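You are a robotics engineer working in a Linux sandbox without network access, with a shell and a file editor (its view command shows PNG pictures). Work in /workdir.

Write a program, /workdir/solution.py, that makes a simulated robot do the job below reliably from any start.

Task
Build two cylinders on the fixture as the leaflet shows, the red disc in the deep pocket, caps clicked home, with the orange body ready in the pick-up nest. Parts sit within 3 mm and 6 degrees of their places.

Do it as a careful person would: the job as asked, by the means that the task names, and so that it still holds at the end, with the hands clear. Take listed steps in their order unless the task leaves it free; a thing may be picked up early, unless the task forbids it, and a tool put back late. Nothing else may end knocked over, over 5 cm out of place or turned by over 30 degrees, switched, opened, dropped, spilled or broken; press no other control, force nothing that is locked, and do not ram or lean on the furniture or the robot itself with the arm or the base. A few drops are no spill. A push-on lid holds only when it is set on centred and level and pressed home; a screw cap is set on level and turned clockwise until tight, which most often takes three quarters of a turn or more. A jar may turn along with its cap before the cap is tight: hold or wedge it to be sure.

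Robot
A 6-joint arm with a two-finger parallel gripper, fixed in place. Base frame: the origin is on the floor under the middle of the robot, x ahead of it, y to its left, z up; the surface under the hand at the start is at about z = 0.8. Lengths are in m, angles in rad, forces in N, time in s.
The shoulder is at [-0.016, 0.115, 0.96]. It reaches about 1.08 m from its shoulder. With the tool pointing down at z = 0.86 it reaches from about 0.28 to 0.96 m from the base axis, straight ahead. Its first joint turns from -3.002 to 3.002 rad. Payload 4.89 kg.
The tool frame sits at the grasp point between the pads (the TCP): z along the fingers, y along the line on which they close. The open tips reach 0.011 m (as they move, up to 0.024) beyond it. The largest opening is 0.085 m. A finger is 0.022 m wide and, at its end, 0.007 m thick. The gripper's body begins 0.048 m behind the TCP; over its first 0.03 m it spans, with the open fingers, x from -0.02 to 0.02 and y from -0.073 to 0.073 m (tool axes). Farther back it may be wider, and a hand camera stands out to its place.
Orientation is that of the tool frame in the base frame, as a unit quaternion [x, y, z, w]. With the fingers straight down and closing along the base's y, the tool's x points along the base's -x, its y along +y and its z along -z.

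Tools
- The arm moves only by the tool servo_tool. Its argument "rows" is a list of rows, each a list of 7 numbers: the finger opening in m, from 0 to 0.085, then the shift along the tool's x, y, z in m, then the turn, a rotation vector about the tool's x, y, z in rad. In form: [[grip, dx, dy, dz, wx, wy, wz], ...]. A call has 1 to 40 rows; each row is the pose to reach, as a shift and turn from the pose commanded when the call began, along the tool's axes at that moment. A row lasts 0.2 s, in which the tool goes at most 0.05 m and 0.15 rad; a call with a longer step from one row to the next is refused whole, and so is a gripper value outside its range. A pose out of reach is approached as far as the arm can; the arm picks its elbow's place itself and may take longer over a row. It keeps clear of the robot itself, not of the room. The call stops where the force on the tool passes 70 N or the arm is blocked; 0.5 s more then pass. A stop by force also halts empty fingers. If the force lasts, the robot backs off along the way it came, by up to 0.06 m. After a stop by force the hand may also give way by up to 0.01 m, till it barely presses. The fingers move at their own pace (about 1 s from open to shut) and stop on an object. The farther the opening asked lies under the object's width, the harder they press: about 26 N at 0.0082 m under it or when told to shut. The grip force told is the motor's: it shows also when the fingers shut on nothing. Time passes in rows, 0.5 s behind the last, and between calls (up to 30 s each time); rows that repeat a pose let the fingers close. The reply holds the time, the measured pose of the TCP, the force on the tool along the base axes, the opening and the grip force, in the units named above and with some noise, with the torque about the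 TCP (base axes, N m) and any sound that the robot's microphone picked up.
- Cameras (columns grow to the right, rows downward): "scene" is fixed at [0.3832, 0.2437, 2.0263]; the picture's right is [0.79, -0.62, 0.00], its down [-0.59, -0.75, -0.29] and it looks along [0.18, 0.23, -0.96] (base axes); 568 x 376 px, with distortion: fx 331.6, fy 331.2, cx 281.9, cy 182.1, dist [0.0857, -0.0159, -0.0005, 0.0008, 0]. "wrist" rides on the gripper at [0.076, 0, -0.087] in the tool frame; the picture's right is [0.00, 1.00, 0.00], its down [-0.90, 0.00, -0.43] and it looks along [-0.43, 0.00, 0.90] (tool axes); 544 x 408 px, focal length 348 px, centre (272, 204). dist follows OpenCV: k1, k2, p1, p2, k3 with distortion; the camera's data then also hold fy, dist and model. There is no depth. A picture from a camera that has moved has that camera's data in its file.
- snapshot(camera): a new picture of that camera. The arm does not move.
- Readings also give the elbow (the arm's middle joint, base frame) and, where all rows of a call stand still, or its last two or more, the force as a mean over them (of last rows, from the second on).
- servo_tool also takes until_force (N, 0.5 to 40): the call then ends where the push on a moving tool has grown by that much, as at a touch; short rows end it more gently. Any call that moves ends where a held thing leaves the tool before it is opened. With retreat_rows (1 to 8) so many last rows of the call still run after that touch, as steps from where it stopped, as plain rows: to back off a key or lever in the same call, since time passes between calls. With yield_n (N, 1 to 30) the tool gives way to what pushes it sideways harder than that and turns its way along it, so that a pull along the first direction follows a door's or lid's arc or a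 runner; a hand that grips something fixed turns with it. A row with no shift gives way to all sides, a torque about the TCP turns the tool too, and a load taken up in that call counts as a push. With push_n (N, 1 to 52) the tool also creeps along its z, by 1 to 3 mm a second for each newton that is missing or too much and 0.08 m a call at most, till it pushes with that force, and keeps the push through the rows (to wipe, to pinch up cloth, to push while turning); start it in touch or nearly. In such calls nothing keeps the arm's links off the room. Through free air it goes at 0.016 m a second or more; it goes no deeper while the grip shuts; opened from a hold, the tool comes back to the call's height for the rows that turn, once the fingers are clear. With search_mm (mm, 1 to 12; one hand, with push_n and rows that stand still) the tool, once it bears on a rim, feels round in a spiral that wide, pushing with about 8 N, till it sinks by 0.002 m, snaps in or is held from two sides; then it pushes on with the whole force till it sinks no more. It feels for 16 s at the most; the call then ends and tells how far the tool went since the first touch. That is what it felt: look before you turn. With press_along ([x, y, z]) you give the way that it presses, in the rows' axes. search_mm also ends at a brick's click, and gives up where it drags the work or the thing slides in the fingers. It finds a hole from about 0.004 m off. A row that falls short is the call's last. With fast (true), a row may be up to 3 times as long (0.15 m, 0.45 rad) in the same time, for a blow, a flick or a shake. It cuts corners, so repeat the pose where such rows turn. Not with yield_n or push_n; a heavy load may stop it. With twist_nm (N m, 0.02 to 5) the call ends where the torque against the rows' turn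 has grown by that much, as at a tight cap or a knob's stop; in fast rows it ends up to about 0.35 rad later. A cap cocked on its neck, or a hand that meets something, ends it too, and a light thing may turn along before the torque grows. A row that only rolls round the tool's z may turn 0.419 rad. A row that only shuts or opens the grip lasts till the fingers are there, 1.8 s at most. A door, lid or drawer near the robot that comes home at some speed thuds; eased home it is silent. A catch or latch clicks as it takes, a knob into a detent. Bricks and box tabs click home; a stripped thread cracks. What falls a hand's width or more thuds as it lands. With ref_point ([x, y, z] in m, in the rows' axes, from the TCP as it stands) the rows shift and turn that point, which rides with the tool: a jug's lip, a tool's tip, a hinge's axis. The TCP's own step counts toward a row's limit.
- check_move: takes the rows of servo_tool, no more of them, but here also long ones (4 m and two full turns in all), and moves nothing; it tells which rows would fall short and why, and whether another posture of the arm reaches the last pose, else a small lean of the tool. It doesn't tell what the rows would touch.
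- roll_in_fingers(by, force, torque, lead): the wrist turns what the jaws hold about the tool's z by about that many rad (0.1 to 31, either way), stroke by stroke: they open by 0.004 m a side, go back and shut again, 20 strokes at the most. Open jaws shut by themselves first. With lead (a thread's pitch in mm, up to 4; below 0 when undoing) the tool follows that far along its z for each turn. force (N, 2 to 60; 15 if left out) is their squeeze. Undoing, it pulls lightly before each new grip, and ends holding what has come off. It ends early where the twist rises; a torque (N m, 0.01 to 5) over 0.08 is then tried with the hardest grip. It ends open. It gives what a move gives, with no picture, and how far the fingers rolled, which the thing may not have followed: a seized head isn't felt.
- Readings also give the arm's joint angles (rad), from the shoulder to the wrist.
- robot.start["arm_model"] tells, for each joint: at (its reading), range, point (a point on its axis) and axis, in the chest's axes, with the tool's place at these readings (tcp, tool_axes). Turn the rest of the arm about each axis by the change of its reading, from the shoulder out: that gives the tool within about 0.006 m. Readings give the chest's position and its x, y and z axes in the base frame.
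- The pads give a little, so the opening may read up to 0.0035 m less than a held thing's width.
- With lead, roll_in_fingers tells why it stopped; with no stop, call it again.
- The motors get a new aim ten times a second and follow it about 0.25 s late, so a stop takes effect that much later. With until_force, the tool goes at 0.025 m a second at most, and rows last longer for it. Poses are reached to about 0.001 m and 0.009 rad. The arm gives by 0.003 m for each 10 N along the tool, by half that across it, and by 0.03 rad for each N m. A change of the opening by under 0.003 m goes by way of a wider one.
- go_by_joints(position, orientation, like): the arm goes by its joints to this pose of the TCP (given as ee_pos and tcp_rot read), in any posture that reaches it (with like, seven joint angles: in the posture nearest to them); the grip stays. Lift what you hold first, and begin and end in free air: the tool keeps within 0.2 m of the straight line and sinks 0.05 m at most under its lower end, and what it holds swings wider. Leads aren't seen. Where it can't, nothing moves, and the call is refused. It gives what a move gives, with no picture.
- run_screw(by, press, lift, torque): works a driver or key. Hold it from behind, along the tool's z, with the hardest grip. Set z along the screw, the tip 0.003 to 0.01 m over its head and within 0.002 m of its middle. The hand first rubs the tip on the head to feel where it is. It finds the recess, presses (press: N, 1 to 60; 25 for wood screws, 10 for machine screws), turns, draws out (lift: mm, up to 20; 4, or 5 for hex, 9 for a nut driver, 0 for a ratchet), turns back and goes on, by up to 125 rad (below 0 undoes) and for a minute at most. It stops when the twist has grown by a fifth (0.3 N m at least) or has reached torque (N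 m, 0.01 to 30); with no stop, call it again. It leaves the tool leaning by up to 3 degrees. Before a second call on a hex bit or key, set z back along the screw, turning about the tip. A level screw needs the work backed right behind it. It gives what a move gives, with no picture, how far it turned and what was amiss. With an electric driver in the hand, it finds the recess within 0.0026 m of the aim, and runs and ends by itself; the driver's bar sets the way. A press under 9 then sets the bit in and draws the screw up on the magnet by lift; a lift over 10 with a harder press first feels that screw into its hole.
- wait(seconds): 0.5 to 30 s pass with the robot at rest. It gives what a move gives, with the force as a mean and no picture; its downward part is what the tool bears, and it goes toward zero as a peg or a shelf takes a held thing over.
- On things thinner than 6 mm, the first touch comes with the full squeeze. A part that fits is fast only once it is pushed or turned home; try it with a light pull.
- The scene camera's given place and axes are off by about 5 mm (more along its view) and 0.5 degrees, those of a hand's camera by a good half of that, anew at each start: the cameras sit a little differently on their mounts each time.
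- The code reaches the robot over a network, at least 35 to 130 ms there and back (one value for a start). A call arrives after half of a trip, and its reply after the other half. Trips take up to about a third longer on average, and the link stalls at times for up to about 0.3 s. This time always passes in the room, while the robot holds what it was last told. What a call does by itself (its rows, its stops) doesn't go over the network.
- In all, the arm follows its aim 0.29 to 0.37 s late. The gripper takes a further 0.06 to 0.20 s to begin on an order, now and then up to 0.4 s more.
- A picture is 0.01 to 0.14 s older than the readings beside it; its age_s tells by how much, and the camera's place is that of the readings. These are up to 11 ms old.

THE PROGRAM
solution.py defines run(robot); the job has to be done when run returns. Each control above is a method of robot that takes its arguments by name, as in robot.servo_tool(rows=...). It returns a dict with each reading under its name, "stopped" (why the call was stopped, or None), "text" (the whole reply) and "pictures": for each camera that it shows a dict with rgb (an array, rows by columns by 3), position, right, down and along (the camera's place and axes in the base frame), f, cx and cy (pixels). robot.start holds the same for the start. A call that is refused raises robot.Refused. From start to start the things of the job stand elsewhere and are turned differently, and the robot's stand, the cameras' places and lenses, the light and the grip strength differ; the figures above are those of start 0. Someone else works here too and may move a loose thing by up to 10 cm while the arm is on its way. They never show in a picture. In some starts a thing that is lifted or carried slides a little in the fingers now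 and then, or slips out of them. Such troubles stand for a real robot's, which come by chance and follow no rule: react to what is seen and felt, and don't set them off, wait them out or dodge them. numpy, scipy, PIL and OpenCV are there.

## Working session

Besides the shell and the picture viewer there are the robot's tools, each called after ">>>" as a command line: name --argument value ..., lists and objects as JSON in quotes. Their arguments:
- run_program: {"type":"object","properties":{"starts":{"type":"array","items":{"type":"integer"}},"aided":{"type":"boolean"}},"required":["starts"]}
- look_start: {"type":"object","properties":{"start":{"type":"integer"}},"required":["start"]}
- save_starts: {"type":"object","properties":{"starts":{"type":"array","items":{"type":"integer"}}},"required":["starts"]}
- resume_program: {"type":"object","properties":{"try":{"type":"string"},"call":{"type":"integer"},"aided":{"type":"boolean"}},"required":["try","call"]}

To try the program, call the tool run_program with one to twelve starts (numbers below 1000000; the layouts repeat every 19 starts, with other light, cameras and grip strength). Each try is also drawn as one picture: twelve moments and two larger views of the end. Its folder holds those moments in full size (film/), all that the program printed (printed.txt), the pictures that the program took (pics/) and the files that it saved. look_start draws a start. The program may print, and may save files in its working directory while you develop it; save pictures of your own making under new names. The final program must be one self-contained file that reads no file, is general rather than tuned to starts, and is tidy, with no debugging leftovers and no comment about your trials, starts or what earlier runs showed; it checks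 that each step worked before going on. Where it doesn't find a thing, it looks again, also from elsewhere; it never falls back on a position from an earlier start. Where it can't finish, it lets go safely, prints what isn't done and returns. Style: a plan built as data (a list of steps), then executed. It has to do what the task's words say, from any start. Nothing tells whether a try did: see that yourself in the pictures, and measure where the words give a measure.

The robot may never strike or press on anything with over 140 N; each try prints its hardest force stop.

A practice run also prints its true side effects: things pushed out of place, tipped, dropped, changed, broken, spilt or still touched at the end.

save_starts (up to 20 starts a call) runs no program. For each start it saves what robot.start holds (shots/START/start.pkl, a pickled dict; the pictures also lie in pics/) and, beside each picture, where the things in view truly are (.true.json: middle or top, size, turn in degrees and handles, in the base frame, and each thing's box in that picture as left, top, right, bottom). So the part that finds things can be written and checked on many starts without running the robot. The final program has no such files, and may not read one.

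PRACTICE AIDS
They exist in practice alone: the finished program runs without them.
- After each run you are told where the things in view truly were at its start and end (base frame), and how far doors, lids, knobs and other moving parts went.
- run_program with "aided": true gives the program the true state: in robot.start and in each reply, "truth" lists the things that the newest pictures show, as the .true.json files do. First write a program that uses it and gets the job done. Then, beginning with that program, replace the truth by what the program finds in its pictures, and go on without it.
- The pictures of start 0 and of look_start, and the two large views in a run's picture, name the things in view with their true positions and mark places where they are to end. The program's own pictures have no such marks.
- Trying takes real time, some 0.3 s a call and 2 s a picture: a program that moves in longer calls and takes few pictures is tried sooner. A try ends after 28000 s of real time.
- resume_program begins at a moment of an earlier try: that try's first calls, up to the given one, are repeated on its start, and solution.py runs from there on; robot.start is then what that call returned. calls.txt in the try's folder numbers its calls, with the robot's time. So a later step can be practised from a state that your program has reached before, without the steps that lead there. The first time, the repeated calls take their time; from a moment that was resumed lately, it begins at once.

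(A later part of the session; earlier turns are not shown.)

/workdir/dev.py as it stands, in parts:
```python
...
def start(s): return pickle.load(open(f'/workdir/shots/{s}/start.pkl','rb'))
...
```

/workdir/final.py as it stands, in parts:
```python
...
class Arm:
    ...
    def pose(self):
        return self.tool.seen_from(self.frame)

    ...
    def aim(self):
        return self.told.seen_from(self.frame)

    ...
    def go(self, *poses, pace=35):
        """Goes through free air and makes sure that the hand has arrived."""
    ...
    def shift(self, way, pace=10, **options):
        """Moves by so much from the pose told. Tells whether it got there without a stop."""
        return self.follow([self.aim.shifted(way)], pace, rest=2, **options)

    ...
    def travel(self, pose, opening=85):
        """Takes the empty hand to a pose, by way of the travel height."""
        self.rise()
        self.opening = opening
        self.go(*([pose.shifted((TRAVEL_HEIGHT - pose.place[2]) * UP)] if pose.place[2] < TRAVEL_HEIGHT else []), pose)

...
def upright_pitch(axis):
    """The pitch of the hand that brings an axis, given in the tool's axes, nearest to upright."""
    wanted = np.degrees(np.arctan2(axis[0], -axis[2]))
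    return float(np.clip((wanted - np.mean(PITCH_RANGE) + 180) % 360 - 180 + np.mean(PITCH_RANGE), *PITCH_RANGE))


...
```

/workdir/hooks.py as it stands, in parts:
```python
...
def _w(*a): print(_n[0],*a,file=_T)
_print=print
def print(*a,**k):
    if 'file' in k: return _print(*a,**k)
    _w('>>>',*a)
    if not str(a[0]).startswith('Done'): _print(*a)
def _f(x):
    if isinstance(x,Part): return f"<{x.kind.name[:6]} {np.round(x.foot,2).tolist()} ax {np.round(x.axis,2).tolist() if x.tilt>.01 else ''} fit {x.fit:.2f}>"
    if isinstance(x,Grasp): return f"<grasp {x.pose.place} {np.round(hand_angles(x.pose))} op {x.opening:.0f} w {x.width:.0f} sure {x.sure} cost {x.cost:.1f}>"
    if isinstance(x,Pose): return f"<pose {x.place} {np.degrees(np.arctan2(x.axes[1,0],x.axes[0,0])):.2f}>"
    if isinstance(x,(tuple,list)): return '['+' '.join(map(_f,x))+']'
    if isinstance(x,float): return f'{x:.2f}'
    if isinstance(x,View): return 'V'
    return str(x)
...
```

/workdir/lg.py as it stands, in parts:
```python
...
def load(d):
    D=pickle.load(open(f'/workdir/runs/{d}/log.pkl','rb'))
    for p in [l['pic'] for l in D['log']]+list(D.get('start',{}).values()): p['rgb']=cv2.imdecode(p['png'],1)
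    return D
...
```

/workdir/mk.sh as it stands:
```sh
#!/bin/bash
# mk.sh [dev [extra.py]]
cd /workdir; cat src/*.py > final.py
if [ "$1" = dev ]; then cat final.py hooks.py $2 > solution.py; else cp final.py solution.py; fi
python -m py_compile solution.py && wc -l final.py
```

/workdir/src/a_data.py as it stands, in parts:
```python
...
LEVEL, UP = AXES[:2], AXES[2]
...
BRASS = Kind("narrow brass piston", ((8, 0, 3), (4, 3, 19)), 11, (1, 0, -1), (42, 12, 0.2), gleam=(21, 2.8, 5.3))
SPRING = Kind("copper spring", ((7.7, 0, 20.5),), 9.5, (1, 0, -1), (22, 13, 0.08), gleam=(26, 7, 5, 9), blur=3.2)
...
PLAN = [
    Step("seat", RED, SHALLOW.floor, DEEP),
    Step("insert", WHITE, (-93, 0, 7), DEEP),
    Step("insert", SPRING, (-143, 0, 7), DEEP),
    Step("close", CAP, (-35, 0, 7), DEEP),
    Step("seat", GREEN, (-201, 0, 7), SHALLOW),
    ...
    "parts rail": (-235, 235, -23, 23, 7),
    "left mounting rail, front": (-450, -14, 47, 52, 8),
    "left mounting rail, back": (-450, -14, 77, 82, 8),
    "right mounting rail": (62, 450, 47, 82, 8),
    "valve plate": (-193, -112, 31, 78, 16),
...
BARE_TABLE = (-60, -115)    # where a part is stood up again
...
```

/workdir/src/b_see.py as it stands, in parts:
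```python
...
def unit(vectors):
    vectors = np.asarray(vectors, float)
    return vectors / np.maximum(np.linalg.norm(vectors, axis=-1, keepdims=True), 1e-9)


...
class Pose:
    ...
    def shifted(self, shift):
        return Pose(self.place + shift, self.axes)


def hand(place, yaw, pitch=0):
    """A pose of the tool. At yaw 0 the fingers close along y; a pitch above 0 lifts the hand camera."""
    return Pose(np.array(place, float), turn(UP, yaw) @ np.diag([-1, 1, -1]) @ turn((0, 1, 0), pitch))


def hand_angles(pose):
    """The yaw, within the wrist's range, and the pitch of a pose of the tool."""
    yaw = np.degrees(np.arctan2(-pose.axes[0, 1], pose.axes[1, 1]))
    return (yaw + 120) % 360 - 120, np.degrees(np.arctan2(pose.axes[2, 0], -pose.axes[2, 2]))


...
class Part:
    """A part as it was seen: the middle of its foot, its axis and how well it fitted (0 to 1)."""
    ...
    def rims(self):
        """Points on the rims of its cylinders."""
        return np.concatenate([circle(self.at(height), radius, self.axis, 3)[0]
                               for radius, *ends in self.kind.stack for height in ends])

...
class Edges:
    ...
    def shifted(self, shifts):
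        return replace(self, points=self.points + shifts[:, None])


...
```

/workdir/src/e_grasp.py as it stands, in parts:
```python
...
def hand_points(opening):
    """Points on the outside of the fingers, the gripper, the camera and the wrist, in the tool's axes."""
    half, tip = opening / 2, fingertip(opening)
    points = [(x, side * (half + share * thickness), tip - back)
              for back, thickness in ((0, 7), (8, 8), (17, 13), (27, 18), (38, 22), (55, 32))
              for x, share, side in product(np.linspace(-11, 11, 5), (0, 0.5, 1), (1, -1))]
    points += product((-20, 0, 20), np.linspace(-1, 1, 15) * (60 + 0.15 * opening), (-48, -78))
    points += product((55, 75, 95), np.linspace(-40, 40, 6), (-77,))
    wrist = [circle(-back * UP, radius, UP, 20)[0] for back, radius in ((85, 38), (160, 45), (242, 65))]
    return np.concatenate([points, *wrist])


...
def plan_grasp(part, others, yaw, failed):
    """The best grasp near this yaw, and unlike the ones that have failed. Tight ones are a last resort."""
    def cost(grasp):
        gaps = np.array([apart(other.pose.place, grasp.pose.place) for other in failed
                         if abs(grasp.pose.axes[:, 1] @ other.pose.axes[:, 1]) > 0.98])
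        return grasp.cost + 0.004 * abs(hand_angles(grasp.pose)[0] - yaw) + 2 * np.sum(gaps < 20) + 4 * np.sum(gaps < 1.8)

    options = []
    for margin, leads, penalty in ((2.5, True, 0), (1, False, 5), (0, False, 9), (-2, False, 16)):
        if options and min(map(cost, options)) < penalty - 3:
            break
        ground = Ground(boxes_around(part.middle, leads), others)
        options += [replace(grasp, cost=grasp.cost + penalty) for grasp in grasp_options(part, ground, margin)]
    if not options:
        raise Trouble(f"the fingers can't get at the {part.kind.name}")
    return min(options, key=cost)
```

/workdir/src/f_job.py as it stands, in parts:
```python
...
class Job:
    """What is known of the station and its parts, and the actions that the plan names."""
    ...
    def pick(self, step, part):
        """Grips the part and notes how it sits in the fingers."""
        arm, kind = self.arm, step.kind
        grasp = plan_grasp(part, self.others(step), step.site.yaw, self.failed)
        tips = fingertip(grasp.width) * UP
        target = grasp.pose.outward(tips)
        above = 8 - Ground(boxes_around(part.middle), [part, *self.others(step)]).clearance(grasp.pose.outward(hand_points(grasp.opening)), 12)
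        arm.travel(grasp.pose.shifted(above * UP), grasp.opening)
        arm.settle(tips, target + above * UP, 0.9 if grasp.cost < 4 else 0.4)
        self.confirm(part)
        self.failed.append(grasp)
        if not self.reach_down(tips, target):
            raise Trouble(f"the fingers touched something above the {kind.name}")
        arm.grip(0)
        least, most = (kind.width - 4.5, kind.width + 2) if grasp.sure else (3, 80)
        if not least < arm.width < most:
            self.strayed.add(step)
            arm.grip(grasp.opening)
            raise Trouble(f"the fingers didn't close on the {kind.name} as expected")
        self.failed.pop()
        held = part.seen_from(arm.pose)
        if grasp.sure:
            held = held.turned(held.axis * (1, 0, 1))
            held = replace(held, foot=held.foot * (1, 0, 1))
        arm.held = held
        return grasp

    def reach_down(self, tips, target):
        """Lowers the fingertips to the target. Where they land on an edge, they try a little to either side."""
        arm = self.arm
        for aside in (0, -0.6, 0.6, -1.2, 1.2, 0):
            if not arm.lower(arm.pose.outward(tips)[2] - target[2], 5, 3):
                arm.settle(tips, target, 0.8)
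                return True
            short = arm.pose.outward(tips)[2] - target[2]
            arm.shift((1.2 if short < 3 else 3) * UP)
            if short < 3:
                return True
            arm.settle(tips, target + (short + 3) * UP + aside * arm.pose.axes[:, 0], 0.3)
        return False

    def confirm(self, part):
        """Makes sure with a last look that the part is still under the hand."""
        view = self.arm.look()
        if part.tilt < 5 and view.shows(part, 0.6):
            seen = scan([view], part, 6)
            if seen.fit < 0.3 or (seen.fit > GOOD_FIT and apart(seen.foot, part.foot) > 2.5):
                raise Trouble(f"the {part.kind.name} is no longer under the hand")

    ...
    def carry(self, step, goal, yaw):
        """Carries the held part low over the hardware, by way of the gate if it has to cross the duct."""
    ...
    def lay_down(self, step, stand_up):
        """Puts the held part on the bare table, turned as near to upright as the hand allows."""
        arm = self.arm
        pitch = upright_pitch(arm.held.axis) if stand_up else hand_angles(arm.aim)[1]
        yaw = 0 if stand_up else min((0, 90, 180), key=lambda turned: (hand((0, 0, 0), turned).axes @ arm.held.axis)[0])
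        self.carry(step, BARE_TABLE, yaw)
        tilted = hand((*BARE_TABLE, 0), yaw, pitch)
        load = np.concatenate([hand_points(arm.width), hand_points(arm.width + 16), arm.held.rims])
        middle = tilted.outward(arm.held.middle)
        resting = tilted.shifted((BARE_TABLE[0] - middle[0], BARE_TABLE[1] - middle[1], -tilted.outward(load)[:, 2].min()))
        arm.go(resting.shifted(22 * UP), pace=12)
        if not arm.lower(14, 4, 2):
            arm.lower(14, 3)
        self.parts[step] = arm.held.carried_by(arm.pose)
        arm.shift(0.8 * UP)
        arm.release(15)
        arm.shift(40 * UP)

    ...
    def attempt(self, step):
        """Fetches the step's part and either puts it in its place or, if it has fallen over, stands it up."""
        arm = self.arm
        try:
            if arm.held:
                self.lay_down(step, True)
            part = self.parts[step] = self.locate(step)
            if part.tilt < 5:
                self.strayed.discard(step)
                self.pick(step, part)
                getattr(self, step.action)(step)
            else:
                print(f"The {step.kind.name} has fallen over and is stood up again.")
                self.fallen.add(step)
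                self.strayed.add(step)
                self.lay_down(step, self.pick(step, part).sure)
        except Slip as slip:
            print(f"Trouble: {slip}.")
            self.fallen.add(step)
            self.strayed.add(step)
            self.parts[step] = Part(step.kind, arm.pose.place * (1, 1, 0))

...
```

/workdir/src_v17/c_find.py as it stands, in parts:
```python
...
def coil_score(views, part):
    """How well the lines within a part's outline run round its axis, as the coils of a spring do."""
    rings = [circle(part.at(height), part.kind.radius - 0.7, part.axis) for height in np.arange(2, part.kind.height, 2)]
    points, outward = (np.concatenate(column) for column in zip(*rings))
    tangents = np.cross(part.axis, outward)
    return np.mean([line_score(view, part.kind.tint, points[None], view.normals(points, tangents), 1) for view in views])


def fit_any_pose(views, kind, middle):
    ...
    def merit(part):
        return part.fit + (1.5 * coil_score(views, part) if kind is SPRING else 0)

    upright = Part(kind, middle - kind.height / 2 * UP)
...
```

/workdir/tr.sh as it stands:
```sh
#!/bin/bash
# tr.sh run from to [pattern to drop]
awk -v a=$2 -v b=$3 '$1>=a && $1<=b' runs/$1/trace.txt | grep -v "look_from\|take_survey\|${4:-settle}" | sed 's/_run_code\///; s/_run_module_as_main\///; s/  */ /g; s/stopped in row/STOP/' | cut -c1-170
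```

```bash
cd /workdir; python - <<'E'
def sub(f,a,b,n=1):
    s=open(f).read(); assert s.count(a)==n,(f,a,s.count(a)); open(f,'w').write(s.replace(a,b))
sub('src/a_data.py','(-450, -14, 47, 52, 8)','(-450, -14, 48, 54, 8)')
sub('src/a_data.py','''(-450, -14, 77, 82, 8),
''','''(-450, -14, 78, 84, 8),
    "left mounting rail, floor": (-450, -14, 54, 78, 1),
    "left mounting rail, screw": (-39, -30, 61, 70, 5.5),
''')
sub('src/a_data.py','(62, 450, 47, 82, 8)','(62, 450, 48, 84, 8)')
sub('src/e_grasp.py','np.linspace(-11, 11, 5)','np.linspace(-11, 11, 7)')
sub('src/e_grasp.py','(-2, False, 16)','(-1, False, 16)')
sub('src/c_find.py','''        return part.fit + (1.5 * coil_score(views, part) if kind is SPRING else 0)
''','''        sunk = max(-2 - part.rims[:, 2].min(), 0)
        return part.fit + (1.5 * coil_score(views, part) - 0.04 * sunk if kind is SPRING else 0)
''')
sub('src/f_job.py','''        for aside in (0, -0.6, 0.6, -1.2, 1.2, 0):
            if not arm.lower''','''        for aside, near_enough in ((-0.6, 3), (0.6, 3), (-1.2, 4.5), (1.2, 4.5), (0, 4.5), (0, 8)):
            if not arm.lower''')
sub('src/f_job.py','''            arm.shift((1.2 if short < 3 else 3) * UP)
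            if short < 3:
                return True
''','''            arm.shift((1 if short < near_enough else 3) * UP)
            if short < near_enough:
                return True
''')
sub('src/f_job.py','self.pick(step, part).sure)','self.pick(step, part).sure or part.tilt > 135)')
E
cat > t42.py <<'E'
from dv import *
for k,f,a in ((BRASS,[-50.63,57.39,8.71],[-.07,.97,-.23]),(BRASS,[-70.63,57.39,8.71],[-.07,.97,-.23]),(BRASS,[-60,29,5.3],[0.5,0.2,-.84]),(BRASS,[-60,31,5.3],[0.54,0,-.84]),(SPRING,[-68.78,91.58,8.67],[.96,.28,.03]),(SPRING,[-68,58.5,8.9],[0,1,0]),(SPRING,[-68,66,8.9],[1,0,0]),(SPRING,[-62.8,30.3,6.8],[1,0,0]),(SPRING,[-69.2,106.4,7.5],[0,-1,0]),(BRASS,[-56,-115,19.5],[0,0,-1])):
    p=Part(k,np.array(f,float),unit(a)); F=[]
    for i in range(3):
        t=time.time()
        try: q=plan_grasp(p,[],0,F); F.append(q); print(k.name[:6],f,q.pose.place,np.round(hand_angles(q.pose)),round(q.opening),q.sure,round(q.cost,1),round(time.time()-t,1))
        except Trouble as e: print(k.name,f,e); break
E
timeout 500 python t42.py; timeout 300 python t16.py
```

```text
narrow [-50.63, 57.39, 8.71] [-51.3   66.61  30.34] [90.  0.] 28 False 17.3 0.8
narrow [-50.63, 57.39, 8.71] [-51.3   66.61  30.34] [90.  0.] 28 False 17.3 0.8
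narrow [-50.63, 57.39, 8.71] [-51.3   64.61  30.34] [90.  0.] 28 False 24.4 0.8
narrow [-70.63, 57.39, 8.71] [-71.3   66.61  26.22] [90.  0.] 28 False 16.1 0.8
narrow [-70.63, 57.39, 8.71] [-71.3   66.61  26.22] [90.  0.] 28 False 16.1 0.8
narrow [-70.63, 57.39, 8.71] [-71.3   64.61  26.22] [90.  0.] 28 False 23.2 0.8
narrow [-60, 29, 5.3] [-55.24  35.9   25.22] [90.  0.] 32 False 21.7 0.8
narrow [-60, 29, 5.3] [-55.24  35.9   25.22] [90.  0.] 32 False 21.7 0.8
narrow [-60, 29, 5.3] [-55.24  35.9   25.22] [90.  0.] 32 False 21.7 0.8
narrow [-60, 31, 5.3] [-54.86  35.    25.22] [90.  0.] 32 False 25.7 0.8
narrow [-60, 31, 5.3] [-54.86  35.    25.22] [90.  0.] 32 False 25.7 0.8
narrow [-60, 31, 5.3] [-54.86  37.    25.22] [90.  0.] 32 False 32.8 0.8
copper [-68.78, 91.58, 8.67] [-58.94  96.45  26.07] [90.  0.] 36 False 13.7 0.7
copper [-68.78, 91.58, 8.67] [-58.94  96.45  26.07] [90.  0.] 36 False 13.7 0.8
copper [-68.78, 91.58, 8.67] [-58.94  96.45  26.07] [90.  0.] 36 False 13.7 0.8
copper [-68, 58.5, 8.9] [-68.    66.75  26.3 ] [90.  0.] 27 True 8.9 0.6
copper [-68, 58.5, 8.9] [-68.    66.75  26.3 ] [90.  0.] 27 True 8.9 0.8
copper [-68, 58.5, 8.9] [-68.    64.75  26.3 ] [90.  0.] 27 True 16.0 0.8
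copper [-68, 66, 8.9] [-57.75  66.    30.01] [90.  0.] 32 False 17.8 0.8
copper [-68, 66, 8.9] [-57.75  66.    30.01] [90.  0.] 32 False 17.8 0.8
copper [-68, 66, 8.9] [-57.75  68.    30.01] [90.  0.] 32 False 24.9 0.8
copper [-62.8, 30.3, 6.8] [-52.55  35.3   25.3 ] [90.  0.] 32 False 14.0 0.8
copper [-62.8, 30.3, 6.8] [-52.55  35.3   25.3 ] [90.  0.] 32 False 14.0 0.8
copper [-62.8, 30.3, 6.8] [-52.55  35.3   25.3 ] [90.  0.] 32 False 14.0 0.8
copper [-69.2, 106.4, 7.5] [-69.2   96.15  25.3 ] [90.  0.] 27 True 2.0 0.4
copper [-69.2, 106.4, 7.5] [-69.2   96.15  25.3 ] [90.  0.] 27 True 2.0 0.6
copper [-69.2, 106.4, 7.5] [-69.2   96.15  25.3 ] [90.  0.] 27 True 2.0 0.8
narrow [-56, -115, 19.5] [ -56.   -115.     27.02] [0. 0.] 28 False 14.8 2.7
narrow [-56, -115, 19.5] [ -56.   -115.     27.02] [-15.   0.] 28 False 14.8 2.7
narrow [-56, -115, 19.5] [ -56.   -115.     27.02] [15.  0.] 28 False 14.8 2.8
narrow brass piston 102 front {'rough/15': 6, 'rough/10': 2}  0.7
narrow brass piston 102 din {'rough/15': 5, 'none': 3} (array([-84.44,  66.47]), 71) 0.8
narrow brass piston 102 trench {'rough/15': 5, 'none': 2, 'rough/10': 1} (array([-85.58,  95.33]), 154) 0.7
narrow brass piston 102 gap {'rough/15': 8}  0.8
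wide white piston 108 front {'rough/10': 5, 'rough/5': 3}  0.6
wide white piston 108 din {'rough/5': 7, 'rough/10': 1}  0.7
wide white piston 108 trench {'rough/15': 5, 'none': 2, 'rough/10': 1} (array([-83.12,  95.46]), 259) 0.8
wide white piston 108 gap {'rough/15': 8}  0.9
copper spring 90 front {'rough/10': 8}  0.8
copper spring 90 din {'none': 2, 'rough/15': 5, 'sure/5': 1} (array([-81.38,  67.21]), 186) 0.8
copper spring 90 trench {'rough/10': 7, 'none': 1} (array([-82.36,  95.88]), 197) 0.8
copper spring 90 gap {'sure/5': 1, 'rough/15': 7}  0.8
narrow brass piston 0 front {'sure/-5': 8}  0.1
narrow brass piston 0 din {'sure/-5': 8}  0.1
narrow brass piston 0 trench {'sure/0': 5, 'sure/5': 1, 'sure/-5': 2}  0.2
narrow brass piston 0 gap {'sure/5': 8}  0.4
copper spring 0 front {'sure/-5': 8}  0.1
copper spring 0 din {'sure/-5': 8}  0.1
copper spring 0 trench {'sure/0': 2, 'sure/-5': 2, 'none': 2, 'sure/20': 1, 'sure/15': 1} (array([-87.17,  97.9 ]), 289) 0.3
copper spring 0 gap {'sure/5': 8}  0.4
```

```bash
cd /workdir; sed -i 's/(-1, False, 16))/(-1, False, 16), (-3, False, 26))/' src/e_grasp.py; timeout 300 python t33.py 014 | grep -v empty | cut -c1-140; 
python - <<'E'
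s=open('/workdir/hooks.py').read()
s=s.replace("""    if not str(a[0]).startswith('Done'): _print(*a)""","""    if not str(a[0]).startswith(('Done','Trouble: DROP')) and 'stood up' not in str(a[0]) and a[0]!=_lastp[0]: _print(*a); _lastp[0]=a[0]""").replace("_print=print\n","_print=print; _lastp=[None]\n")
open('/workdir/hooks.py','w').write(s)
E
./mk.sh dev drops.py
```

```text
    w-0.07,0.2 c+0.00,0.0 y-0.00,0.0 g-0.01,0.0 n-0.00,0.0 c-0.00,0.1 y-0.00,0.0 o+0.00,0.0
    w-0.04,0.0 c+0.01,0.0 y-0.00,0.0 g-0.01,0.0 n+0.00,0.0 c+0.02,0.1 y+0.00,0.0 o-0.00,0.1
    w-0.04,0.2 c+0.01,0.0 y-0.01,0.1 g-0.00,0.1 n-0.00,0.1 c-0.00,0.1 y+0.00,0.0 o-0.00,0.0
    w+0.03,0.2 c-0.00,0.1 y-0.00,0.0 g-0.01,0.0 n-0.00,0.0 c+0.01,0.0 y+0.00,0.0 o-0.00,0.0
    w-0.01,0.2 c-0.00,0.1 y-0.00,0.0 g-0.01,0.0 n-0.00,0.1 c-0.00,0.1 y+0.00,0.0 o-0.01,0.0
    w-0.03,0.3 c-0.00,0.1 y+0.00,0.0 g+0.00,0.0 n-0.00,0.0 c-0.00,0.1 y-0.01,0.0 o-0.00,0.0
    w+0.01,0.2 c+0.02,0.0 y+0.00,0.0 g-0.01,0.0 n+0.01,0.1 c-0.00,0.1 y+0.00,0.0 o+0.00,0.1
    w-0.00,0.1 c+0.03,0.1 y+0.00,0.0 g-0.00,0.1 n-0.02,0.0 c+0.01,0.1 y+0.00,0.0 o-0.00,0.0
1395 final.py
```

>>> run_program --starts '[32,33,34,35,36,37]' --aided true

```text
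start 32: the program ran to its end; ended at 1792 s after 835 calls; force stops 0; side effects: none; picture: runs/019_start32/film.png
truly, at the start (base frame, m): red disc part middle [0.824, 0.393, 0.839], turned -45.0 degrees; wide white piston middle [0.647, 0.297, 0.816], turned 116.0 degrees; green practice body middle [0.582, 0.364, 0.819], turned -45.0 degrees; narrow brass piston middle [0.79, 0.157, 0.816], turned -45.0 degrees; orange practice body middle [0.866, 0.08, 0.819], turned -45.0 degrees; yellow practice cap middle [0.699, 0.247, 0.811], turned -45.0 degrees; yellow practice cap middle [0.749, 0.198, 0.811], turned -45.0 degrees
truly, at the end (base frame, m): red disc part middle [0.791, 0.427, 0.826], turned -45.0 degrees; green practice body middle [0.824, 0.394, 0.839], turned -45.0 degrees; orange practice body middle [0.715, 0.528, 0.842], turned -46.0 degrees; yellow practice cap middle [0.791, 0.427, 0.84], turned 0.0 degrees; yellow practice cap middle [0.824, 0.394, 0.853], turned -74.0 degrees; practice parts rail middle [0.724, 0.222, 0.803], turned -45.0 degrees; spring feeder slide middle [0.951, 0.28, 0.826], slid to 0.0 (shut 0.0, open 0.066); end cap middle [1.113, 0.372, 0.936], turned -45.0 degrees
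truly, parts that move: spring feeder slide slides from 0 (shut) to 66 (open) mm: 0 at the start, 0 to 0 on the way, 0 at the end; upper coils slides from 0 (shut) to 8 (open) mm: 0 at the start, 0 to 0 on the way, 0 at the end; clamp knob turns from 0 (shut) to 180 (open) degrees: 0 at the start, 0 to 0 on the way, 0 at the end; slotted stop bar slides from 0 (shut) to 40 (open) mm: 0 at the start, 0 to 0 on the way, 0 at the end; cap pusher slides from 0 (shut) to 83 (open) mm: 0 at the start, 0 to 0 on the way, 0 at the end; height probe slides from 0 (shut) to 64 (open) mm: 0 at the start, 0 to 0 on the way, 0 at the end
The job is done.

start 33: the program ran to its end; ended at 1921 s after 946 calls; force stops 0; side effects: none; picture: runs/019_start33/film.png
truly, at the start (base frame, m): red disc part middle [0.718, 0.428, 0.839], turned -45.0 degrees; wide white piston middle [0.552, 0.323, 0.816], turned -45.0 degrees; green practice body middle [0.476, 0.4, 0.819], turned -45.0 degrees; narrow brass piston middle [0.694, 0.188, 0.816], turned 179.0 degrees; copper spring middle [0.719, 0.157, 0.813], turned -45.0 degrees; orange practice body middle [0.76, 0.116, 0.819], turned -45.0 degrees; yellow practice cap middle [0.593, 0.282, 0.811], turned -45.0 degrees; yellow practice cap middle [0.637, 0.24, 0.811], turned -70.0 degrees; upper coils middle [0.719, 0.157, 0.821], slid to 0.0 (shut 0.0, open 0.008)
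truly, at the end (base frame, m): red disc part middle [0.685, 0.462, 0.826], turned -45.0 degrees; green practice body middle [0.718, 0.429, 0.839], turned 19.0 degrees; orange practice body middle [0.609, 0.563, 0.842], turned -15.0 degrees; yellow practice cap middle [0.685, 0.462, 0.84], turned 109.0 degrees; yellow practice cap middle [0.718, 0.429, 0.853], turned -36.0 degrees; practice parts rail middle [0.618, 0.258, 0.803], turned -45.0 degrees; upper coils middle [0.853, 0.307, 0.929], slid to 0.0 (shut 0.0, open 0.008); spring feeder slide middle [0.844, 0.315, 0.826], slid to 0.0 (shut 0.0, open 0.066); end cap middle [1.007, 0.408, 0.936], turned -45.0 degrees; end cap middle [1.007, 0.408, 0.927], turned -45.0 degrees
truly, parts that move: upper coils slides from 0 (shut) to 8 (open) mm: 0 at the start, 0 to 2.6 on the way, 0 at the end; spring feeder slide slides from 0 (shut) to 66 (open) mm: 0 at the start, 0 to 0 on the way, 0 at the end; clamp knob turns from 0 (shut) to 180 (open) degrees: 0 at the start, 0 to 0 on the way, 0 at the end; height probe slides from 0 (shut) to 64 (open) mm: 0 at the start, 0 to 0 on the way, 0 at the end; slotted stop bar slides from 0 (shut) to 40 (open) mm: 0 at the start, 0 to 0 on the way, 0 at the end
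Trouble: the wide white piston slipped out of the fingers.
Trouble: the yellow cap slipped out of the fingers.
Trouble: the green body slipped out of the fingers.
The job is done.

start 34: the program ran to its end; ended at 1808 s after 882 calls; force stops 0; side effects: none; picture: runs/019_start34/film.png
truly, at the start (base frame, m): red disc part middle [0.683, 0.393, 0.839], turned -45.0 degrees; wide white piston middle [0.517, 0.288, 0.816], turned -45.0 degrees; copper spring middle [0.481, 0.323, 0.813], turned -45.0 degrees; green practice body middle [0.44, 0.364, 0.819], turned -45.0 degrees; narrow brass piston middle [0.648, 0.157, 0.816], turned -45.0 degrees; copper spring middle [0.663, 0.121, 0.813], turned -27.0 degrees; orange practice body middle [0.725, 0.08, 0.819], turned -45.0 degrees; yellow practice cap middle [0.558, 0.247, 0.811], turned -45.0 degrees; yellow practice cap middle [0.607, 0.198, 0.811], turned -45.0 degrees; upper coils middle [0.481, 0.323, 0.821], slid to 0.0 (shut 0.0, open 0.008); practice parts rail middle [0.583, 0.222, 0.803], turned -45.0 degrees; upper coils middle [0.818, 0.272, 0.929], slid to 0.0 (shut 0.0, open 0.008); clamp knob middle [0.53, 0.665, 0.818], turned to 0.0 degrees (shut 0.0, open 180.0)
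truly, at the end (base frame, m): red disc part middle [0.649, 0.426, 0.826], turned -45.0 degrees; green practice body middle [0.683, 0.392, 0.839], turned -131.0 degrees; orange practice body middle [0.574, 0.527, 0.842], turned 153.0 degrees; yellow practice cap middle [0.649, 0.426, 0.84], turned -45.0 degrees; yellow practice cap middle [0.683, 0.392, 0.853], turned -109.0 degrees; practice parts rail middle [0.583, 0.222, 0.803], turned -45.0 degrees; upper coils middle [0.818, 0.272, 0.929], slid to 0.0 (shut 0.0, open 0.008); coil spring middle [0.818, 0.272, 0.921], turned -45.0 degrees; spring feeder slide middle [0.809, 0.28, 0.826], slid to 0.0 (shut 0.0, open 0.066); end cap middle [0.971, 0.372, 0.936], turned -45.0 degrees
truly, parts that move: upper coils slides from 0 (shut) to 8 (open) mm: 0 at the start, 0 to 0.2 on the way, 0 at the end; clamp knob turns from 0 (shut) to 180 (open) degrees: 0 at the start, 0 to 0 on the way, 0 at the end; spring feeder slide slides from 0 (shut) to 66 (open) mm: 0 at the start, 0 to 0 on the way, 0 at the end; slotted stop bar slides from 0 (shut) to 40 (open) mm: 0 at the start, 0 to 0 on the way, 0 at the end; cap pusher slides from 0 (shut) to 83 (open) mm: 0 at the start, 0 to 0 on the way, 0 at the end; height probe slides from 0 (shut) to 64 (open) mm: 0 at the start, 0 to 0 on the way, 0 at the end
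The job is done.

start 35: the program ran to its end; ended at 1305 s after 652 calls; force stops 0; side effects: none; picture: runs/019_start35/film.png
truly, at the start (base frame, m): red disc part middle [0.683, 0.463, 0.839], turned -44.0 degrees; wide white piston middle [0.513, 0.363, 0.816], turned -45.0 degrees; copper spring middle [0.478, 0.398, 0.813], turned -45.0 degrees; green practice body middle [0.437, 0.439, 0.819], turned -45.0 degrees; narrow brass piston middle [0.644, 0.231, 0.816], turned -45.0 degrees; copper spring middle [0.679, 0.195, 0.813], turned -45.0 degrees; orange practice body middle [0.72, 0.154, 0.819], turned -45.0 degrees; yellow practice cap middle [0.554, 0.322, 0.811], turned -45.0 degrees; yellow practice cap middle [0.603, 0.272, 0.811], turned -45.0 degrees; upper coils middle [0.478, 0.398, 0.821], slid to 0.0 (shut 0.0, open 0.008); practice parts rail middle [0.578, 0.297, 0.803], turned -45.0 degrees; spare end cap middle [0.267, 0.673, 0.807], turned -45.0 degrees; spare end cap middle [0.232, 0.709, 0.807], turned -45.0 degrees; tray of spare parts middle [0.285, 0.726, 0.806], turned -45.0 degrees; narrow aluminium piston middle [0.338, 0.746, 0.812], turned -45.0 degrees; upper coils middle [0.679, 0.195, 0.821], slid to 0.0 (shut 0.0, open 0.008)
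truly, at the end (base frame, m): red disc part middle [0.65, 0.498, 0.826], turned -44.0 degrees; green practice body middle [0.682, 0.464, 0.839], turned -46.0 degrees; orange practice body middle [0.575, 0.598, 0.842], turned -46.0 degrees; yellow practice cap middle [0.65, 0.498, 0.84], turned 32.0 degrees; yellow practice cap middle [0.682, 0.464, 0.853], turned -149.0 degrees; upper coils middle [0.818, 0.342, 0.929], slid to 0.0 (shut 0.0, open 0.008); practice parts rail middle [0.578, 0.297, 0.803], turned -45.0 degrees; spring feeder slide middle [0.809, 0.35, 0.826], slid to 0.0 (shut 0.0, open 0.066); end cap middle [0.972, 0.443, 0.936], turned -45.0 degrees; end cap middle [0.972, 0.443, 0.927], turned -45.0 degrees; end cap middle [0.972, 0.443, 0.918], turned -45.0 degrees; end cap middle [0.972, 0.443, 0.91], turned -45.0 degrees; end cap middle [0.972, 0.443, 0.901], turned -45.0 degrees
truly, parts that move: upper coils slides from 0 (shut) to 8 (open) mm: 0 at the start, 0 to 2.6 on the way, 0 at the end; spring feeder slide slides from 0 (shut) to 66 (open) mm: 0 at the start, 0 to 0 on the way, 0 at the end; clamp knob turns from 0 (shut) to 180 (open) degrees: 0 at the start, 0 to 0 on the way, 0 at the end; height probe slides from 0 (shut) to 64 (open) mm: 0 at the start, 0 to 0 on the way, 0 at the end; slotted stop bar slides from 0 (shut) to 40 (open) mm: 0 at the start, 0 to 0 on the way, 0 at the end; cap pusher slides from 0 (shut) to 83 (open) mm: 0 at the start, 0 to 0 on the way, 0 at the end
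The orange body has slid in the fingers.
The job is done.

start 36: the program ran to its end; ended at 1858 s after 930 calls; force stops 0; side effects: practice spring a on the floor; picture: runs/019_start36/film.png
truly, at the start (base frame, m): red disc part middle [0.718, 0.499, 0.839], turned -45.0 degrees; wide white piston middle [0.552, 0.394, 0.816], turned -45.0 degrees; copper spring middle [0.517, 0.429, 0.813], turned -45.0 degrees; green practice body middle [0.476, 0.47, 0.819], turned -45.0 degrees; narrow brass piston middle [0.696, 0.252, 0.816], turned 111.0 degrees; copper spring middle [0.719, 0.227, 0.813], turned -45.0 degrees; orange practice body middle [0.76, 0.186, 0.819], turned -45.0 degrees; yellow practice cap middle [0.593, 0.353, 0.811], turned -45.0 degrees; yellow practice cap middle [0.643, 0.303, 0.811], turned -45.0 degrees; spare end cap middle [0.303, 0.709, 0.807], turned -45.0 degrees; spare end cap middle [0.267, 0.744, 0.807], turned -45.0 degrees; upper coils middle [0.344, 0.734, 0.817], slid to 0.0 (shut 0.0, open 0.008); upper coils middle [0.517, 0.429, 0.821], slid to 0.0 (shut 0.0, open 0.008); coil spring middle [0.344, 0.734, 0.809], turned 121.0 degrees; upper coils middle [0.33, 0.754, 0.817], slid to 0.0 (shut 0.0, open 0.008)
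truly, at the end (base frame, m): red disc part middle [0.685, 0.533, 0.826], turned -38.0 degrees; green practice body middle [0.719, 0.499, 0.839], turned -46.0 degrees; orange practice body middle [0.609, 0.633, 0.842], turned 54.0 degrees; yellow practice cap middle [0.685, 0.533, 0.84], turned -138.0 degrees; yellow practice cap middle [0.719, 0.499, 0.853], turned -46.0 degrees; practice parts rail middle [0.618, 0.328, 0.803], turned -45.0 degrees; upper coils middle [0.853, 0.377, 0.929], slid to 0.0 (shut 0.0, open 0.008); coil spring middle [0.853, 0.377, 0.921], turned -45.0 degrees; spring feeder slide middle [0.845, 0.386, 0.826], slid to 0.0 (shut 0.0, open 0.066); end cap middle [1.007, 0.478, 0.936], turned -45.0 degrees
truly, parts that move: upper coils slides from 0 (shut) to 8 (open) mm: 0 at the start, 0 to 0.2 on the way, 0 at the end; spring feeder slide slides from 0 (shut) to 66 (open) mm: 0 at the start, 0 to 0 on the way, 0 at the end; slotted stop bar slides from 0 (shut) to 40 (open) mm: 0 at the start, 0 to 0 on the way, 0 at the end; clamp knob turns from 0 (shut) to 180 (open) degrees: 0 at the start, 0 to 0 on the way, 0 at the end; cap pusher slides from 0 (shut) to 83 (open) mm: 0 at the start, 0 to 0 on the way, 0 at the end; height probe slides from 0 (shut) to 64 (open) mm: 0 at the start, 0 to 0 on the way, 0 at the end
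Trouble: the copper spring slipped out of the fingers.
Trouble: the copper spring wasn't found.
FAILED copper spring to the deep pocket
Trouble: the orange body slipped out of the fingers.
The job is done.

start 37: the program ran to its end; ended at 1389 s after 682 calls; force stops 0; side effects: none; picture: runs/019_start37/film.png
truly, at the start (base frame, m): red disc part middle [0.647, 0.428, 0.839], turned -45.0 degrees; wide white piston middle [0.481, 0.323, 0.816], turned -45.0 degrees; green practice body middle [0.405, 0.4, 0.819], turned -45.0 degrees; narrow brass piston middle [0.613, 0.192, 0.816], turned -45.0 degrees; copper spring middle [0.652, 0.14, 0.813], turned -76.0 degrees; orange practice body middle [0.689, 0.116, 0.819], turned -45.0 degrees; yellow practice cap middle [0.522, 0.282, 0.811], turned -45.0 degrees; yellow practice cap middle [0.572, 0.233, 0.811], turned -45.0 degrees; upper coils middle [0.652, 0.14, 0.821], slid to 0.0 (shut 0.0, open 0.008)
truly, at the end (base frame, m): red disc part middle [0.614, 0.462, 0.826], turned -47.0 degrees; green practice body middle [0.648, 0.428, 0.839], turned 20.0 degrees; orange practice body middle [0.539, 0.563, 0.842], turned 17.0 degrees; yellow practice cap middle [0.614, 0.462, 0.84], turned -108.0 degrees; yellow practice cap middle [0.648, 0.428, 0.853], turned -10.0 degrees; practice parts rail middle [0.547, 0.258, 0.803], turned -45.0 degrees; upper coils middle [0.782, 0.307, 0.929], slid to 0.0 (shut 0.0, open 0.008); coil spring middle [0.782, 0.307, 0.921], turned -45.0 degrees; spring feeder slide middle [0.774, 0.315, 0.826], slid to 0.0 (shut 0.0, open 0.066); end cap middle [0.936, 0.408, 0.936], turned -45.0 degrees
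truly, parts that move: upper coils slides from 0 (shut) to 8 (open) mm: 0 at the start, 0 to 2.4 on the way, 0 at the end; spring feeder slide slides from 0 (shut) to 66 (open) mm: 0 at the start, 0 to 0 on the way, 0 at the end; clamp knob turns from 0 (shut) to 180 (open) degrees: 0 at the start, 0 to 0 on the way, 0 at the end; slotted stop bar slides from 0 (shut) to 40 (open) mm: 0 at the start, 0 to 0 on the way, 0 at the end; cap pusher slides from 0 (shut) to 83 (open) mm: 0 at the start, 0 to 0 on the way, 0 at the end; height probe slides from 0 (shut) to 64 (open) mm: 0 at the start, 0 to 0 on the way, 0 at the end
Trouble: the copper spring is no longer under the hand.
The copper spring isn't where it was.
Trouble: a pose is out of reach.
The job is done.
```

```bash
cd /workdir; grep "DROP at\|examine ->\|FAILED\|plan_gr\|>>> Tr" runs/019_start36/trace.txt | sed 's/  */ /g' | cut -c1-130 | grep -v "fit 0.0" | awk '/DROP/{c++} c==2' | head -12;  n=$(grep "slipped" runs/019_start36/trace.txt | head -1 | cut -d' ' -f1); ./tr.sh 019_start36 $((n-14)) $((n+3)) "settle\|travel/_go\|look ex\|look clu\|likely"; echo; n=$(grep "out of reach" runs/019_start37/trace.txt | head -1 | cut -d' ' -f1); awk -v a=$((n-8)) -v b=$((n+2)) '$1>=a && $1<=b' runs/019_start37/trace.txt | sed 's/  */ /g' | cut -c1-150; sed -n "$((n-3)),$((n+2))p" runs/019_start37/calls.txt | cut -c1-300
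```

```text
75 >>> Trouble: DROP wide white piston at [-81.7 178.5 83.5].
100 examine -> <wide w [-69.77, 153.19, 21.54] ax [0.0, -0.31, -0.95] fit 0.66> (6s)
100 plan_grasp -> <grasp [-69.8 154.3 29.5] [90. 0.] op 32 w 20 sure False cost 22.2> 
121 examine -> <wide w [-51.71, -109.5, 11.46] ax [-0.94, 0.01, -0.35] fit 0.76> (7s)
121 plan_grasp -> <grasp [ -71.1 -109.4 26.1] [0. 0.] op 32 w 8 sure True cost -0.3> 
141 examine -> <wide w [-53.52, -114.92, 0.3] ax fit 0.85> (6s)
141 plan_grasp -> <grasp [ -53.5 -114.9 35.3] [0. 0.] op 24 w 8 sure True cost -2.1> 
161 plan_grasp -> <grasp [-143.2 -0.3 40.6] [0. 0.] op 27 w 15 sure True cost -3.0> 
192 fit_any_pose -> <copper [-43.93, 73.31, 8.85] ax [0.11, -0.92, 0.37] fit 0.84> 
192 examine -> <copper [-43.93, 73.31, 8.85] ax [0.11, -0.92, 0.37] fit 0.84> (2s)
192 locate -> <copper [-43.93, 73.31, 8.85] ax [0.11, -0.92, 0.37] fit 0.84> (3s)
192 >>> The copper spring has fallen over and is stood up again.
192 plan_grasp -> <grasp [-42.8 63.8 35.2] [90. 0.] op 30 w 15 sure True cost -3.0> 
195 look _perform2/pick/confirm [-42.3 64.2 58.5] | copper s [-43.8 67.6 11.8] t68
196 reach_down/lower/shift t 383.8 [-41.8 64.7 34.7] [90.1 -0.2] F [ 0.1 -0.3 -0. ] w 29.6 
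198 _perform2/pick/grip t 387.1 [-43. 64.2 34.7] [90.1 -0.2] F [-0.1 0.1 0. ] w 16.1 
199 _carry/carry/shift t 388.6 [-43. 64.4 59.1] [90.1 -0.2] foot [-43. 73.6 33.2] F [0.1 0.1 0.2] w 16.1 
200 carry/_go/go t 393.1 [-55.1 -75.2 57.5] [0. 0.] F [ 0.1 0.9 -0.6] w 0.0 STOP 20: the held th 
200 >>> Trouble: the copper spring slipped out of the fingers.

259 travel/_go/go t 500.1 [ -58.6 -115.2 125.2] [90.1 -0.1] F [ 0.1 -0. 0.1] w 85.3 
260 look examine/inspect/look_from [ -58.6 -115.2 125.2] | yellow p [ -77.2 -112.7 4.5] t180
261 travel/_go/go t 504.2 [ -58.3 -114.8 125.4] [180. -0.1] F [ 0.1 -0.1 -0.1] w 85.3 
262 look examine/inspect/look_from [ -58.3 -114.8 125.4] | yellow p [ -77.2 -112.7 4.5] t180
262 likely_places -> [[ -77.5 -114.5 3.2]] 
262 fit_any_pose -> <yellow [-77.71, -113.44, 9.53] ax [0.04, -0.02, -1.0] fit 1.00> (3s)
262 examine -> <yellow [-77.71, -113.44, 9.53] ax [0.04, -0.02, -1.0] fit 1.00> (3s)
262 locate -> <yellow [-77.71, -113.44, 9.53] ax [0.04, -0.02, -1.0] fit 1.00> (3s)
262 >>> The yellow cap has fallen over and is stood up again.
262 plan_grasp -> <grasp [ -77.5 -120.1 25.5] [ 90. -40.] op 52 w 40 sure True cost 3.7> (2s)
263 travel/_go/go t 514.7 [ -76. -120.3 77.5] [ 90.1 -39.8] F [ 0.1 -0.4 0.7] w 52.5 
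264 travel/_go/go t 515.7 [ -76. -120.3 77.5] [ 90.2 -39.7] F [ 0.9 0.1 -0.1] w 52.5 
265 travel/_go/go t 516.7 [ -76. -120.3 77.5] [ 90.2 -39.7] F [-0.2 0.1 -0.2] w 52.5 
266 travel/_go/go t 517.8 [ -76. -120.3 77.5] [ 90.2 -39.7] F [ 0. 0.2 -0.4] w 52.5 
267 travel/_go/go t 518.8 [ -76. -120.3 77.5] [ 90.2 -39.7] F [ 0.2 -0.7 0.1] w 52.5 
267 >>> Trouble: a pose is out of reach.
269 travel/_go/go t 526.1 [ -75.6 -113.1 161.6] [180.2 0. ] F [-0.1 -0.1 -0.2] w 85.3 
264 515.7 s servo_tool
265 516.7 s servo_tool
266 517.8 s servo_tool
267 518.8 s servo_tool
268 521.0 s servo_tool
269 526.1 s servo_tool
```

```bash
cd /workdir; python - <<'E'
def sub(f,a,b,n=1):
    s=open(f).read(); assert s.count(a)==n,(f,a,s.count(a)); open(f,'w').write(s.replace(a,b))
sub('src/f_job.py','''        arm.travel(grasp.pose.shifted(above * UP), grasp.opening)
''','''        self.failed.append(grasp)
        arm.travel(grasp.pose.shifted(above * UP), grasp.opening)
''')
sub('src/f_job.py','''        self.confirm(part)
        self.failed.append(grasp)
''','''        self.confirm(part)
''')
sub('src/f_job.py','''        pitch = upright_pitch(arm.held.axis) if stand_up else hand_angles(arm.aim)[1]
        yaw = 0 if stand_up else min((0, 90, 180), key=lambda turned: (hand((0, 0, 0), turned).axes @ arm.held.axis)[0])
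        self.carry(step, BARE_TABLE, yaw)
        tilted = hand((*BARE_TABLE, 0), yaw, pitch)
''','''        first_yaw, pitch = hand_angles(arm.aim)
        self.carry(step, BARE_TABLE, first_yaw)
        yaw = 0 if stand_up else min((0, 90, 180), key=lambda turned: (hand((0, 0, 0), turned).axes @ arm.held.axis)[0])
        arm.go(hand(arm.aim.place, yaw, pitch))
        tilted = hand((*BARE_TABLE, 0), yaw, upright_pitch(arm.held.axis) if stand_up else pitch)
''')
E
cat > noscene.py <<'E'

_m0=match_station
def match_station(view,tol,least):
    return None if view.tool is None else _m0(view,tol,least)
PLAN0=list(PLAN)
def _perform3(s,step): return True
Job.perform=_perform3
_ts=Job.take_survey
def _take(s): print('frame',_f(s.arm.frame),'calls',_n[0]); s.survey=[1]
Job.take_survey=_take
E
./mk.sh dev noscene.py; python - <<'E'
import pickle,numpy as np
for i in range(19):
    d=pickle.load(open(f'/workdir/shots/{i}/start.pkl','rb')); print(i,np.round(d['ee_pos'],2),np.round(d['tcp_rot'],2),end=' | ')
E
```

```text
1396 final.py
0 [0.4  0.39 1.16] [0. 1. 0. 0.] | 1 [ 0.55 -0.09  1.14] [0. 1. 0. 0.] | 2 [0.31 0.47 1.06] [0. 1. 0. 0.] | 3 [0.47 0.38 1.11] [0. 1. 0. 0.] | 4 [0.41 0.19 1.11] [0. 1. 0. 0.] | 5 [0.62 0.06 1.12] [0. 1. 0. 0.] | 6 [ 0.55 -0.06  1.08] [0. 1. 0. 0.] | 7 [0.27 0.35 1.13] [0. 1. 0. 0.] | 8 [ 0.52 -0.1   1.06] [0. 1. 0. 0.] | 9 [0.27 0.48 1.15] [0. 1. 0. 0.] | 10 [0.14 0.42 1.1 ] [0. 1. 0. 0.] | 11 [0.41 0.25 1.06] [0. 1. 0. 0.] | 12 [0.46 0.44 1.08] [0. 1. 0. 0.] | 13 [ 0.58 -0.09  1.08] [0. 1. 0. 0.] | 14 [ 0.55 -0.22  1.13] [-0.  1.  0.  0.] | 15 [0.35 0.27 1.13] [0. 1. 0. 0.] | 16 [0.21 0.51 1.1 ] [0. 1. 0. 0.] | 17 [0.26 0.47 1.09] [0. 1. 0. 0.] | 18 [0.53 0.06 1.16] [-0.  1.  0.  0.] | 
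```

>>> run_program --starts '[43,51,53]' --aided true

```text
start 43: the program ran to its end; ended at 7 s after 6 calls; force stops 0; side effects: none; picture: runs/020_start43/film.png
truly, at the start (base frame, m): red disc part middle [0.824, 0.464, 0.839], turned -45.0 degrees; wide white piston middle [0.658, 0.359, 0.816], turned -45.0 degrees; copper spring middle [0.61, 0.383, 0.813], turned 40.0 degrees; green practice body middle [0.582, 0.435, 0.819], turned -45.0 degrees; narrow brass piston middle [0.79, 0.227, 0.816], turned -45.0 degrees; copper spring middle [0.803, 0.191, 0.813], turned 35.0 degrees; orange practice body middle [0.866, 0.151, 0.819], turned -45.0 degrees; yellow practice cap middle [0.699, 0.318, 0.811], turned -45.0 degrees; yellow practice cap middle [0.749, 0.268, 0.811], turned -45.0 degrees; upper coils middle [0.803, 0.191, 0.821], slid to 0.0 (shut 0.0, open 0.008); practice parts rail middle [0.724, 0.293, 0.803], turned -45.0 degrees; upper coils middle [0.61, 0.383, 0.821], slid to 0.0 (shut 0.0, open 0.008)
truly, at the end (base frame, m): red disc part middle [0.824, 0.464, 0.839], turned -45.0 degrees; wide white piston middle [0.658, 0.359, 0.816], turned -45.0 degrees; copper spring middle [0.61, 0.383, 0.813], turned 40.0 degrees; green practice body middle [0.582, 0.435, 0.819], turned -45.0 degrees; narrow brass piston middle [0.79, 0.227, 0.816], turned -45.0 degrees; copper spring middle [0.803, 0.191, 0.813], turned 35.0 degrees; orange practice body middle [0.866, 0.151, 0.819], turned -45.0 degrees; yellow practice cap middle [0.699, 0.318, 0.811], turned -45.0 degrees; yellow practice cap middle [0.749, 0.268, 0.811], turned -45.0 degrees; practice parts rail middle [0.724, 0.293, 0.803], turned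 -45.0 degrees; upper coils middle [0.959, 0.342, 0.929], slid to 0.0 (shut 0.0, open 0.008); coil spring middle [0.959, 0.342, 0.921], turned -45.0 degrees; upper coils middle [0.803, 0.191, 0.821], slid to 0.0 (shut 0.0, open 0.008); upper coils middle [0.61, 0.383, 0.821], slid to 0.0 (shut 0.0, open 0.008); spring feeder slide middle [0.951, 0.351, 0.826], slid to 0.0 (shut 0.0, open 0.066); end cap middle [1.113, 0.443, 0.936], turned -45.0 degrees
truly, parts that move: upper coils slides from 0 (shut) to 8 (open) mm: 0 at the start, 0 to 0 on the way, 0 at the end; spring feeder slide slides from 0 (shut) to 66 (open) mm: 0 at the start, 0 to 0 on the way, 0 at the end
frame <pose [722.6 288.6 800. ] -45.10> calls 5
The job is done.

start 51: the program ran to its end; ended at 24 s after 18 calls; force stops 0; side effects: none; picture: runs/020_start51/film.png
truly, at the start (base frame, m): red disc part middle [0.824, 0.393, 0.839], turned -45.0 degrees; wide white piston middle [0.647, 0.296, 0.816], turned 116.0 degrees; copper spring middle [0.623, 0.323, 0.813], turned -45.0 degrees; green practice body middle [0.582, 0.364, 0.819], turned -45.0 degrees; orange practice body middle [0.866, 0.08, 0.819], turned -45.0 degrees; yellow practice cap middle [0.699, 0.247, 0.811], turned -45.0 degrees; yellow practice cap middle [0.749, 0.197, 0.811], turned -45.0 degrees; spare end cap middle [0.409, 0.602, 0.807], turned -45.0 degrees; spare end cap middle [0.373, 0.638, 0.807], turned -45.0 degrees; upper coils middle [0.45, 0.627, 0.817], slid to 0.0 (shut 0.0, open 0.008); wide-bore cylinder body middle [0.326, 0.687, 0.815], turned 127.0 degrees; upper coils middle [0.436, 0.648, 0.817], slid to 0.0 (shut 0.0, open 0.008); coil spring middle [0.45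, 0.627, 0.809], turned 121.0 degrees; upper coils middle [0.417, 0.664, 0.817], slid to 0.0 (shut 0.0, open 0.008); coil spring middle [0.436, 0.648, 0.809], turned -128.0 degrees; upper coils middle [0.4, 0.682, 0.817], slid to 0.0 (shut 0.0, open 0.008)
truly, at the end (base frame, m): red disc part middle [0.824, 0.393, 0.839], turned -45.0 degrees; wide white piston middle [0.647, 0.296, 0.816], turned 116.0 degrees; copper spring middle [0.623, 0.323, 0.813], turned -45.0 degrees; green practice body middle [0.582, 0.364, 0.819], turned -45.0 degrees; narrow brass piston middle [0.79, 0.156, 0.816], turned -45.0 degrees; copper spring middle [0.825, 0.121, 0.813], turned -45.0 degrees; orange practice body middle [0.866, 0.08, 0.819], turned -45.0 degrees; yellow practice cap middle [0.699, 0.247, 0.811], turned -45.0 degrees; yellow practice cap middle [0.749, 0.197, 0.811], turned -45.0 degrees; practice parts rail middle [0.724, 0.222, 0.803], turned -45.0 degrees; upper coils middle [0.825, 0.121, 0.821], slid to 0.0 (shut 0.0, open 0.008); upper coils middle [0.623, 0.323, 0.821], slid to 0.0 (shut 0.0, open 0.008); spring feeder slide middle [0.951, 0.28, 0.826], slid to 0.0 (shut 0.0, open 0.066); end cap middle [1.113, 0.372, 0.936], turned -45.0 degrees
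truly, parts that move: upper coils slides from 0 (shut) to 8 (open) mm: 0 at the start, 0 to 0 on the way, 0 at the end; spring feeder slide slides from 0 (shut) to 66 (open) mm: 0 at the start, 0 to 0 on the way, 0 at the end
frame <pose [720.2 217.1 800. ] -44.91> calls 17
The job is done.

start 53: the program ran to its end; ended at 9 s after 9 calls; force stops 0; side effects: none; picture: runs/020_start53/film.png
truly, at the start (base frame, m): red disc part middle [0.683, 0.393, 0.839], turned -45.0 degrees; wide white piston middle [0.517, 0.288, 0.816], turned -45.0 degrees; green practice body middle [0.44, 0.364, 0.819], turned -45.0 degrees; narrow brass piston middle [0.648, 0.157, 0.816], turned -45.0 degrees; copper spring middle [0.663, 0.121, 0.813], turned -27.0 degrees; orange practice body middle [0.725, 0.08, 0.819], turned -45.0 degrees; yellow practice cap middle [0.558, 0.247, 0.811], turned -45.0 degrees; yellow practice cap middle [0.607, 0.198, 0.811], turned -45.0 degrees; upper coils middle [0.663, 0.121, 0.821], slid to 0.0 (shut 0.0, open 0.008); practice parts rail middle [0.583, 0.222, 0.803], turned -45.0 degrees
truly, at the end (base frame, m): red disc part middle [0.683, 0.393, 0.839], turned -45.0 degrees; wide white piston middle [0.517, 0.288, 0.816], turned -45.0 degrees; copper spring middle [0.481, 0.323, 0.813], turned -45.0 degrees; green practice body middle [0.44, 0.364, 0.819], turned -45.0 degrees; narrow brass piston middle [0.648, 0.157, 0.816], turned -45.0 degrees; copper spring middle [0.663, 0.121, 0.813], turned -27.0 degrees; orange practice body middle [0.725, 0.08, 0.819], turned -45.0 degrees; yellow practice cap middle [0.558, 0.247, 0.811], turned -45.0 degrees; yellow practice cap middle [0.607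, 0.198, 0.811], turned -45.0 degrees; practice parts rail middle [0.583, 0.222, 0.803], turned -45.0 degrees; upper coils middle [0.663, 0.121, 0.821], slid to 0.0 (shut 0.0, open 0.008); upper coils middle [0.481, 0.323, 0.821], slid to 0.0 (shut 0.0, open 0.008); spring feeder slide middle [0.809, 0.28, 0.826], slid to 0.0 (shut 0.0, open 0.066); end cap middle [0.971, 0.372, 0.936], turned -45.0 degrees
truly, parts that move: upper coils slides from 0 (shut) to 8 (open) mm: 0 at the start, 0 to 0 on the way, 0 at the end; spring feeder slide slides from 0 (shut) to 66 (open) mm: 0 at the start, 0 to 0 on the way, 0 at the end
frame <pose [582.4 222.8 800. ] -44.92> calls 8
The job is done.
```

```bash
cd /workdir; ./mk.sh dev; rm -rf runs/020*
```

```text
1396 final.py
```

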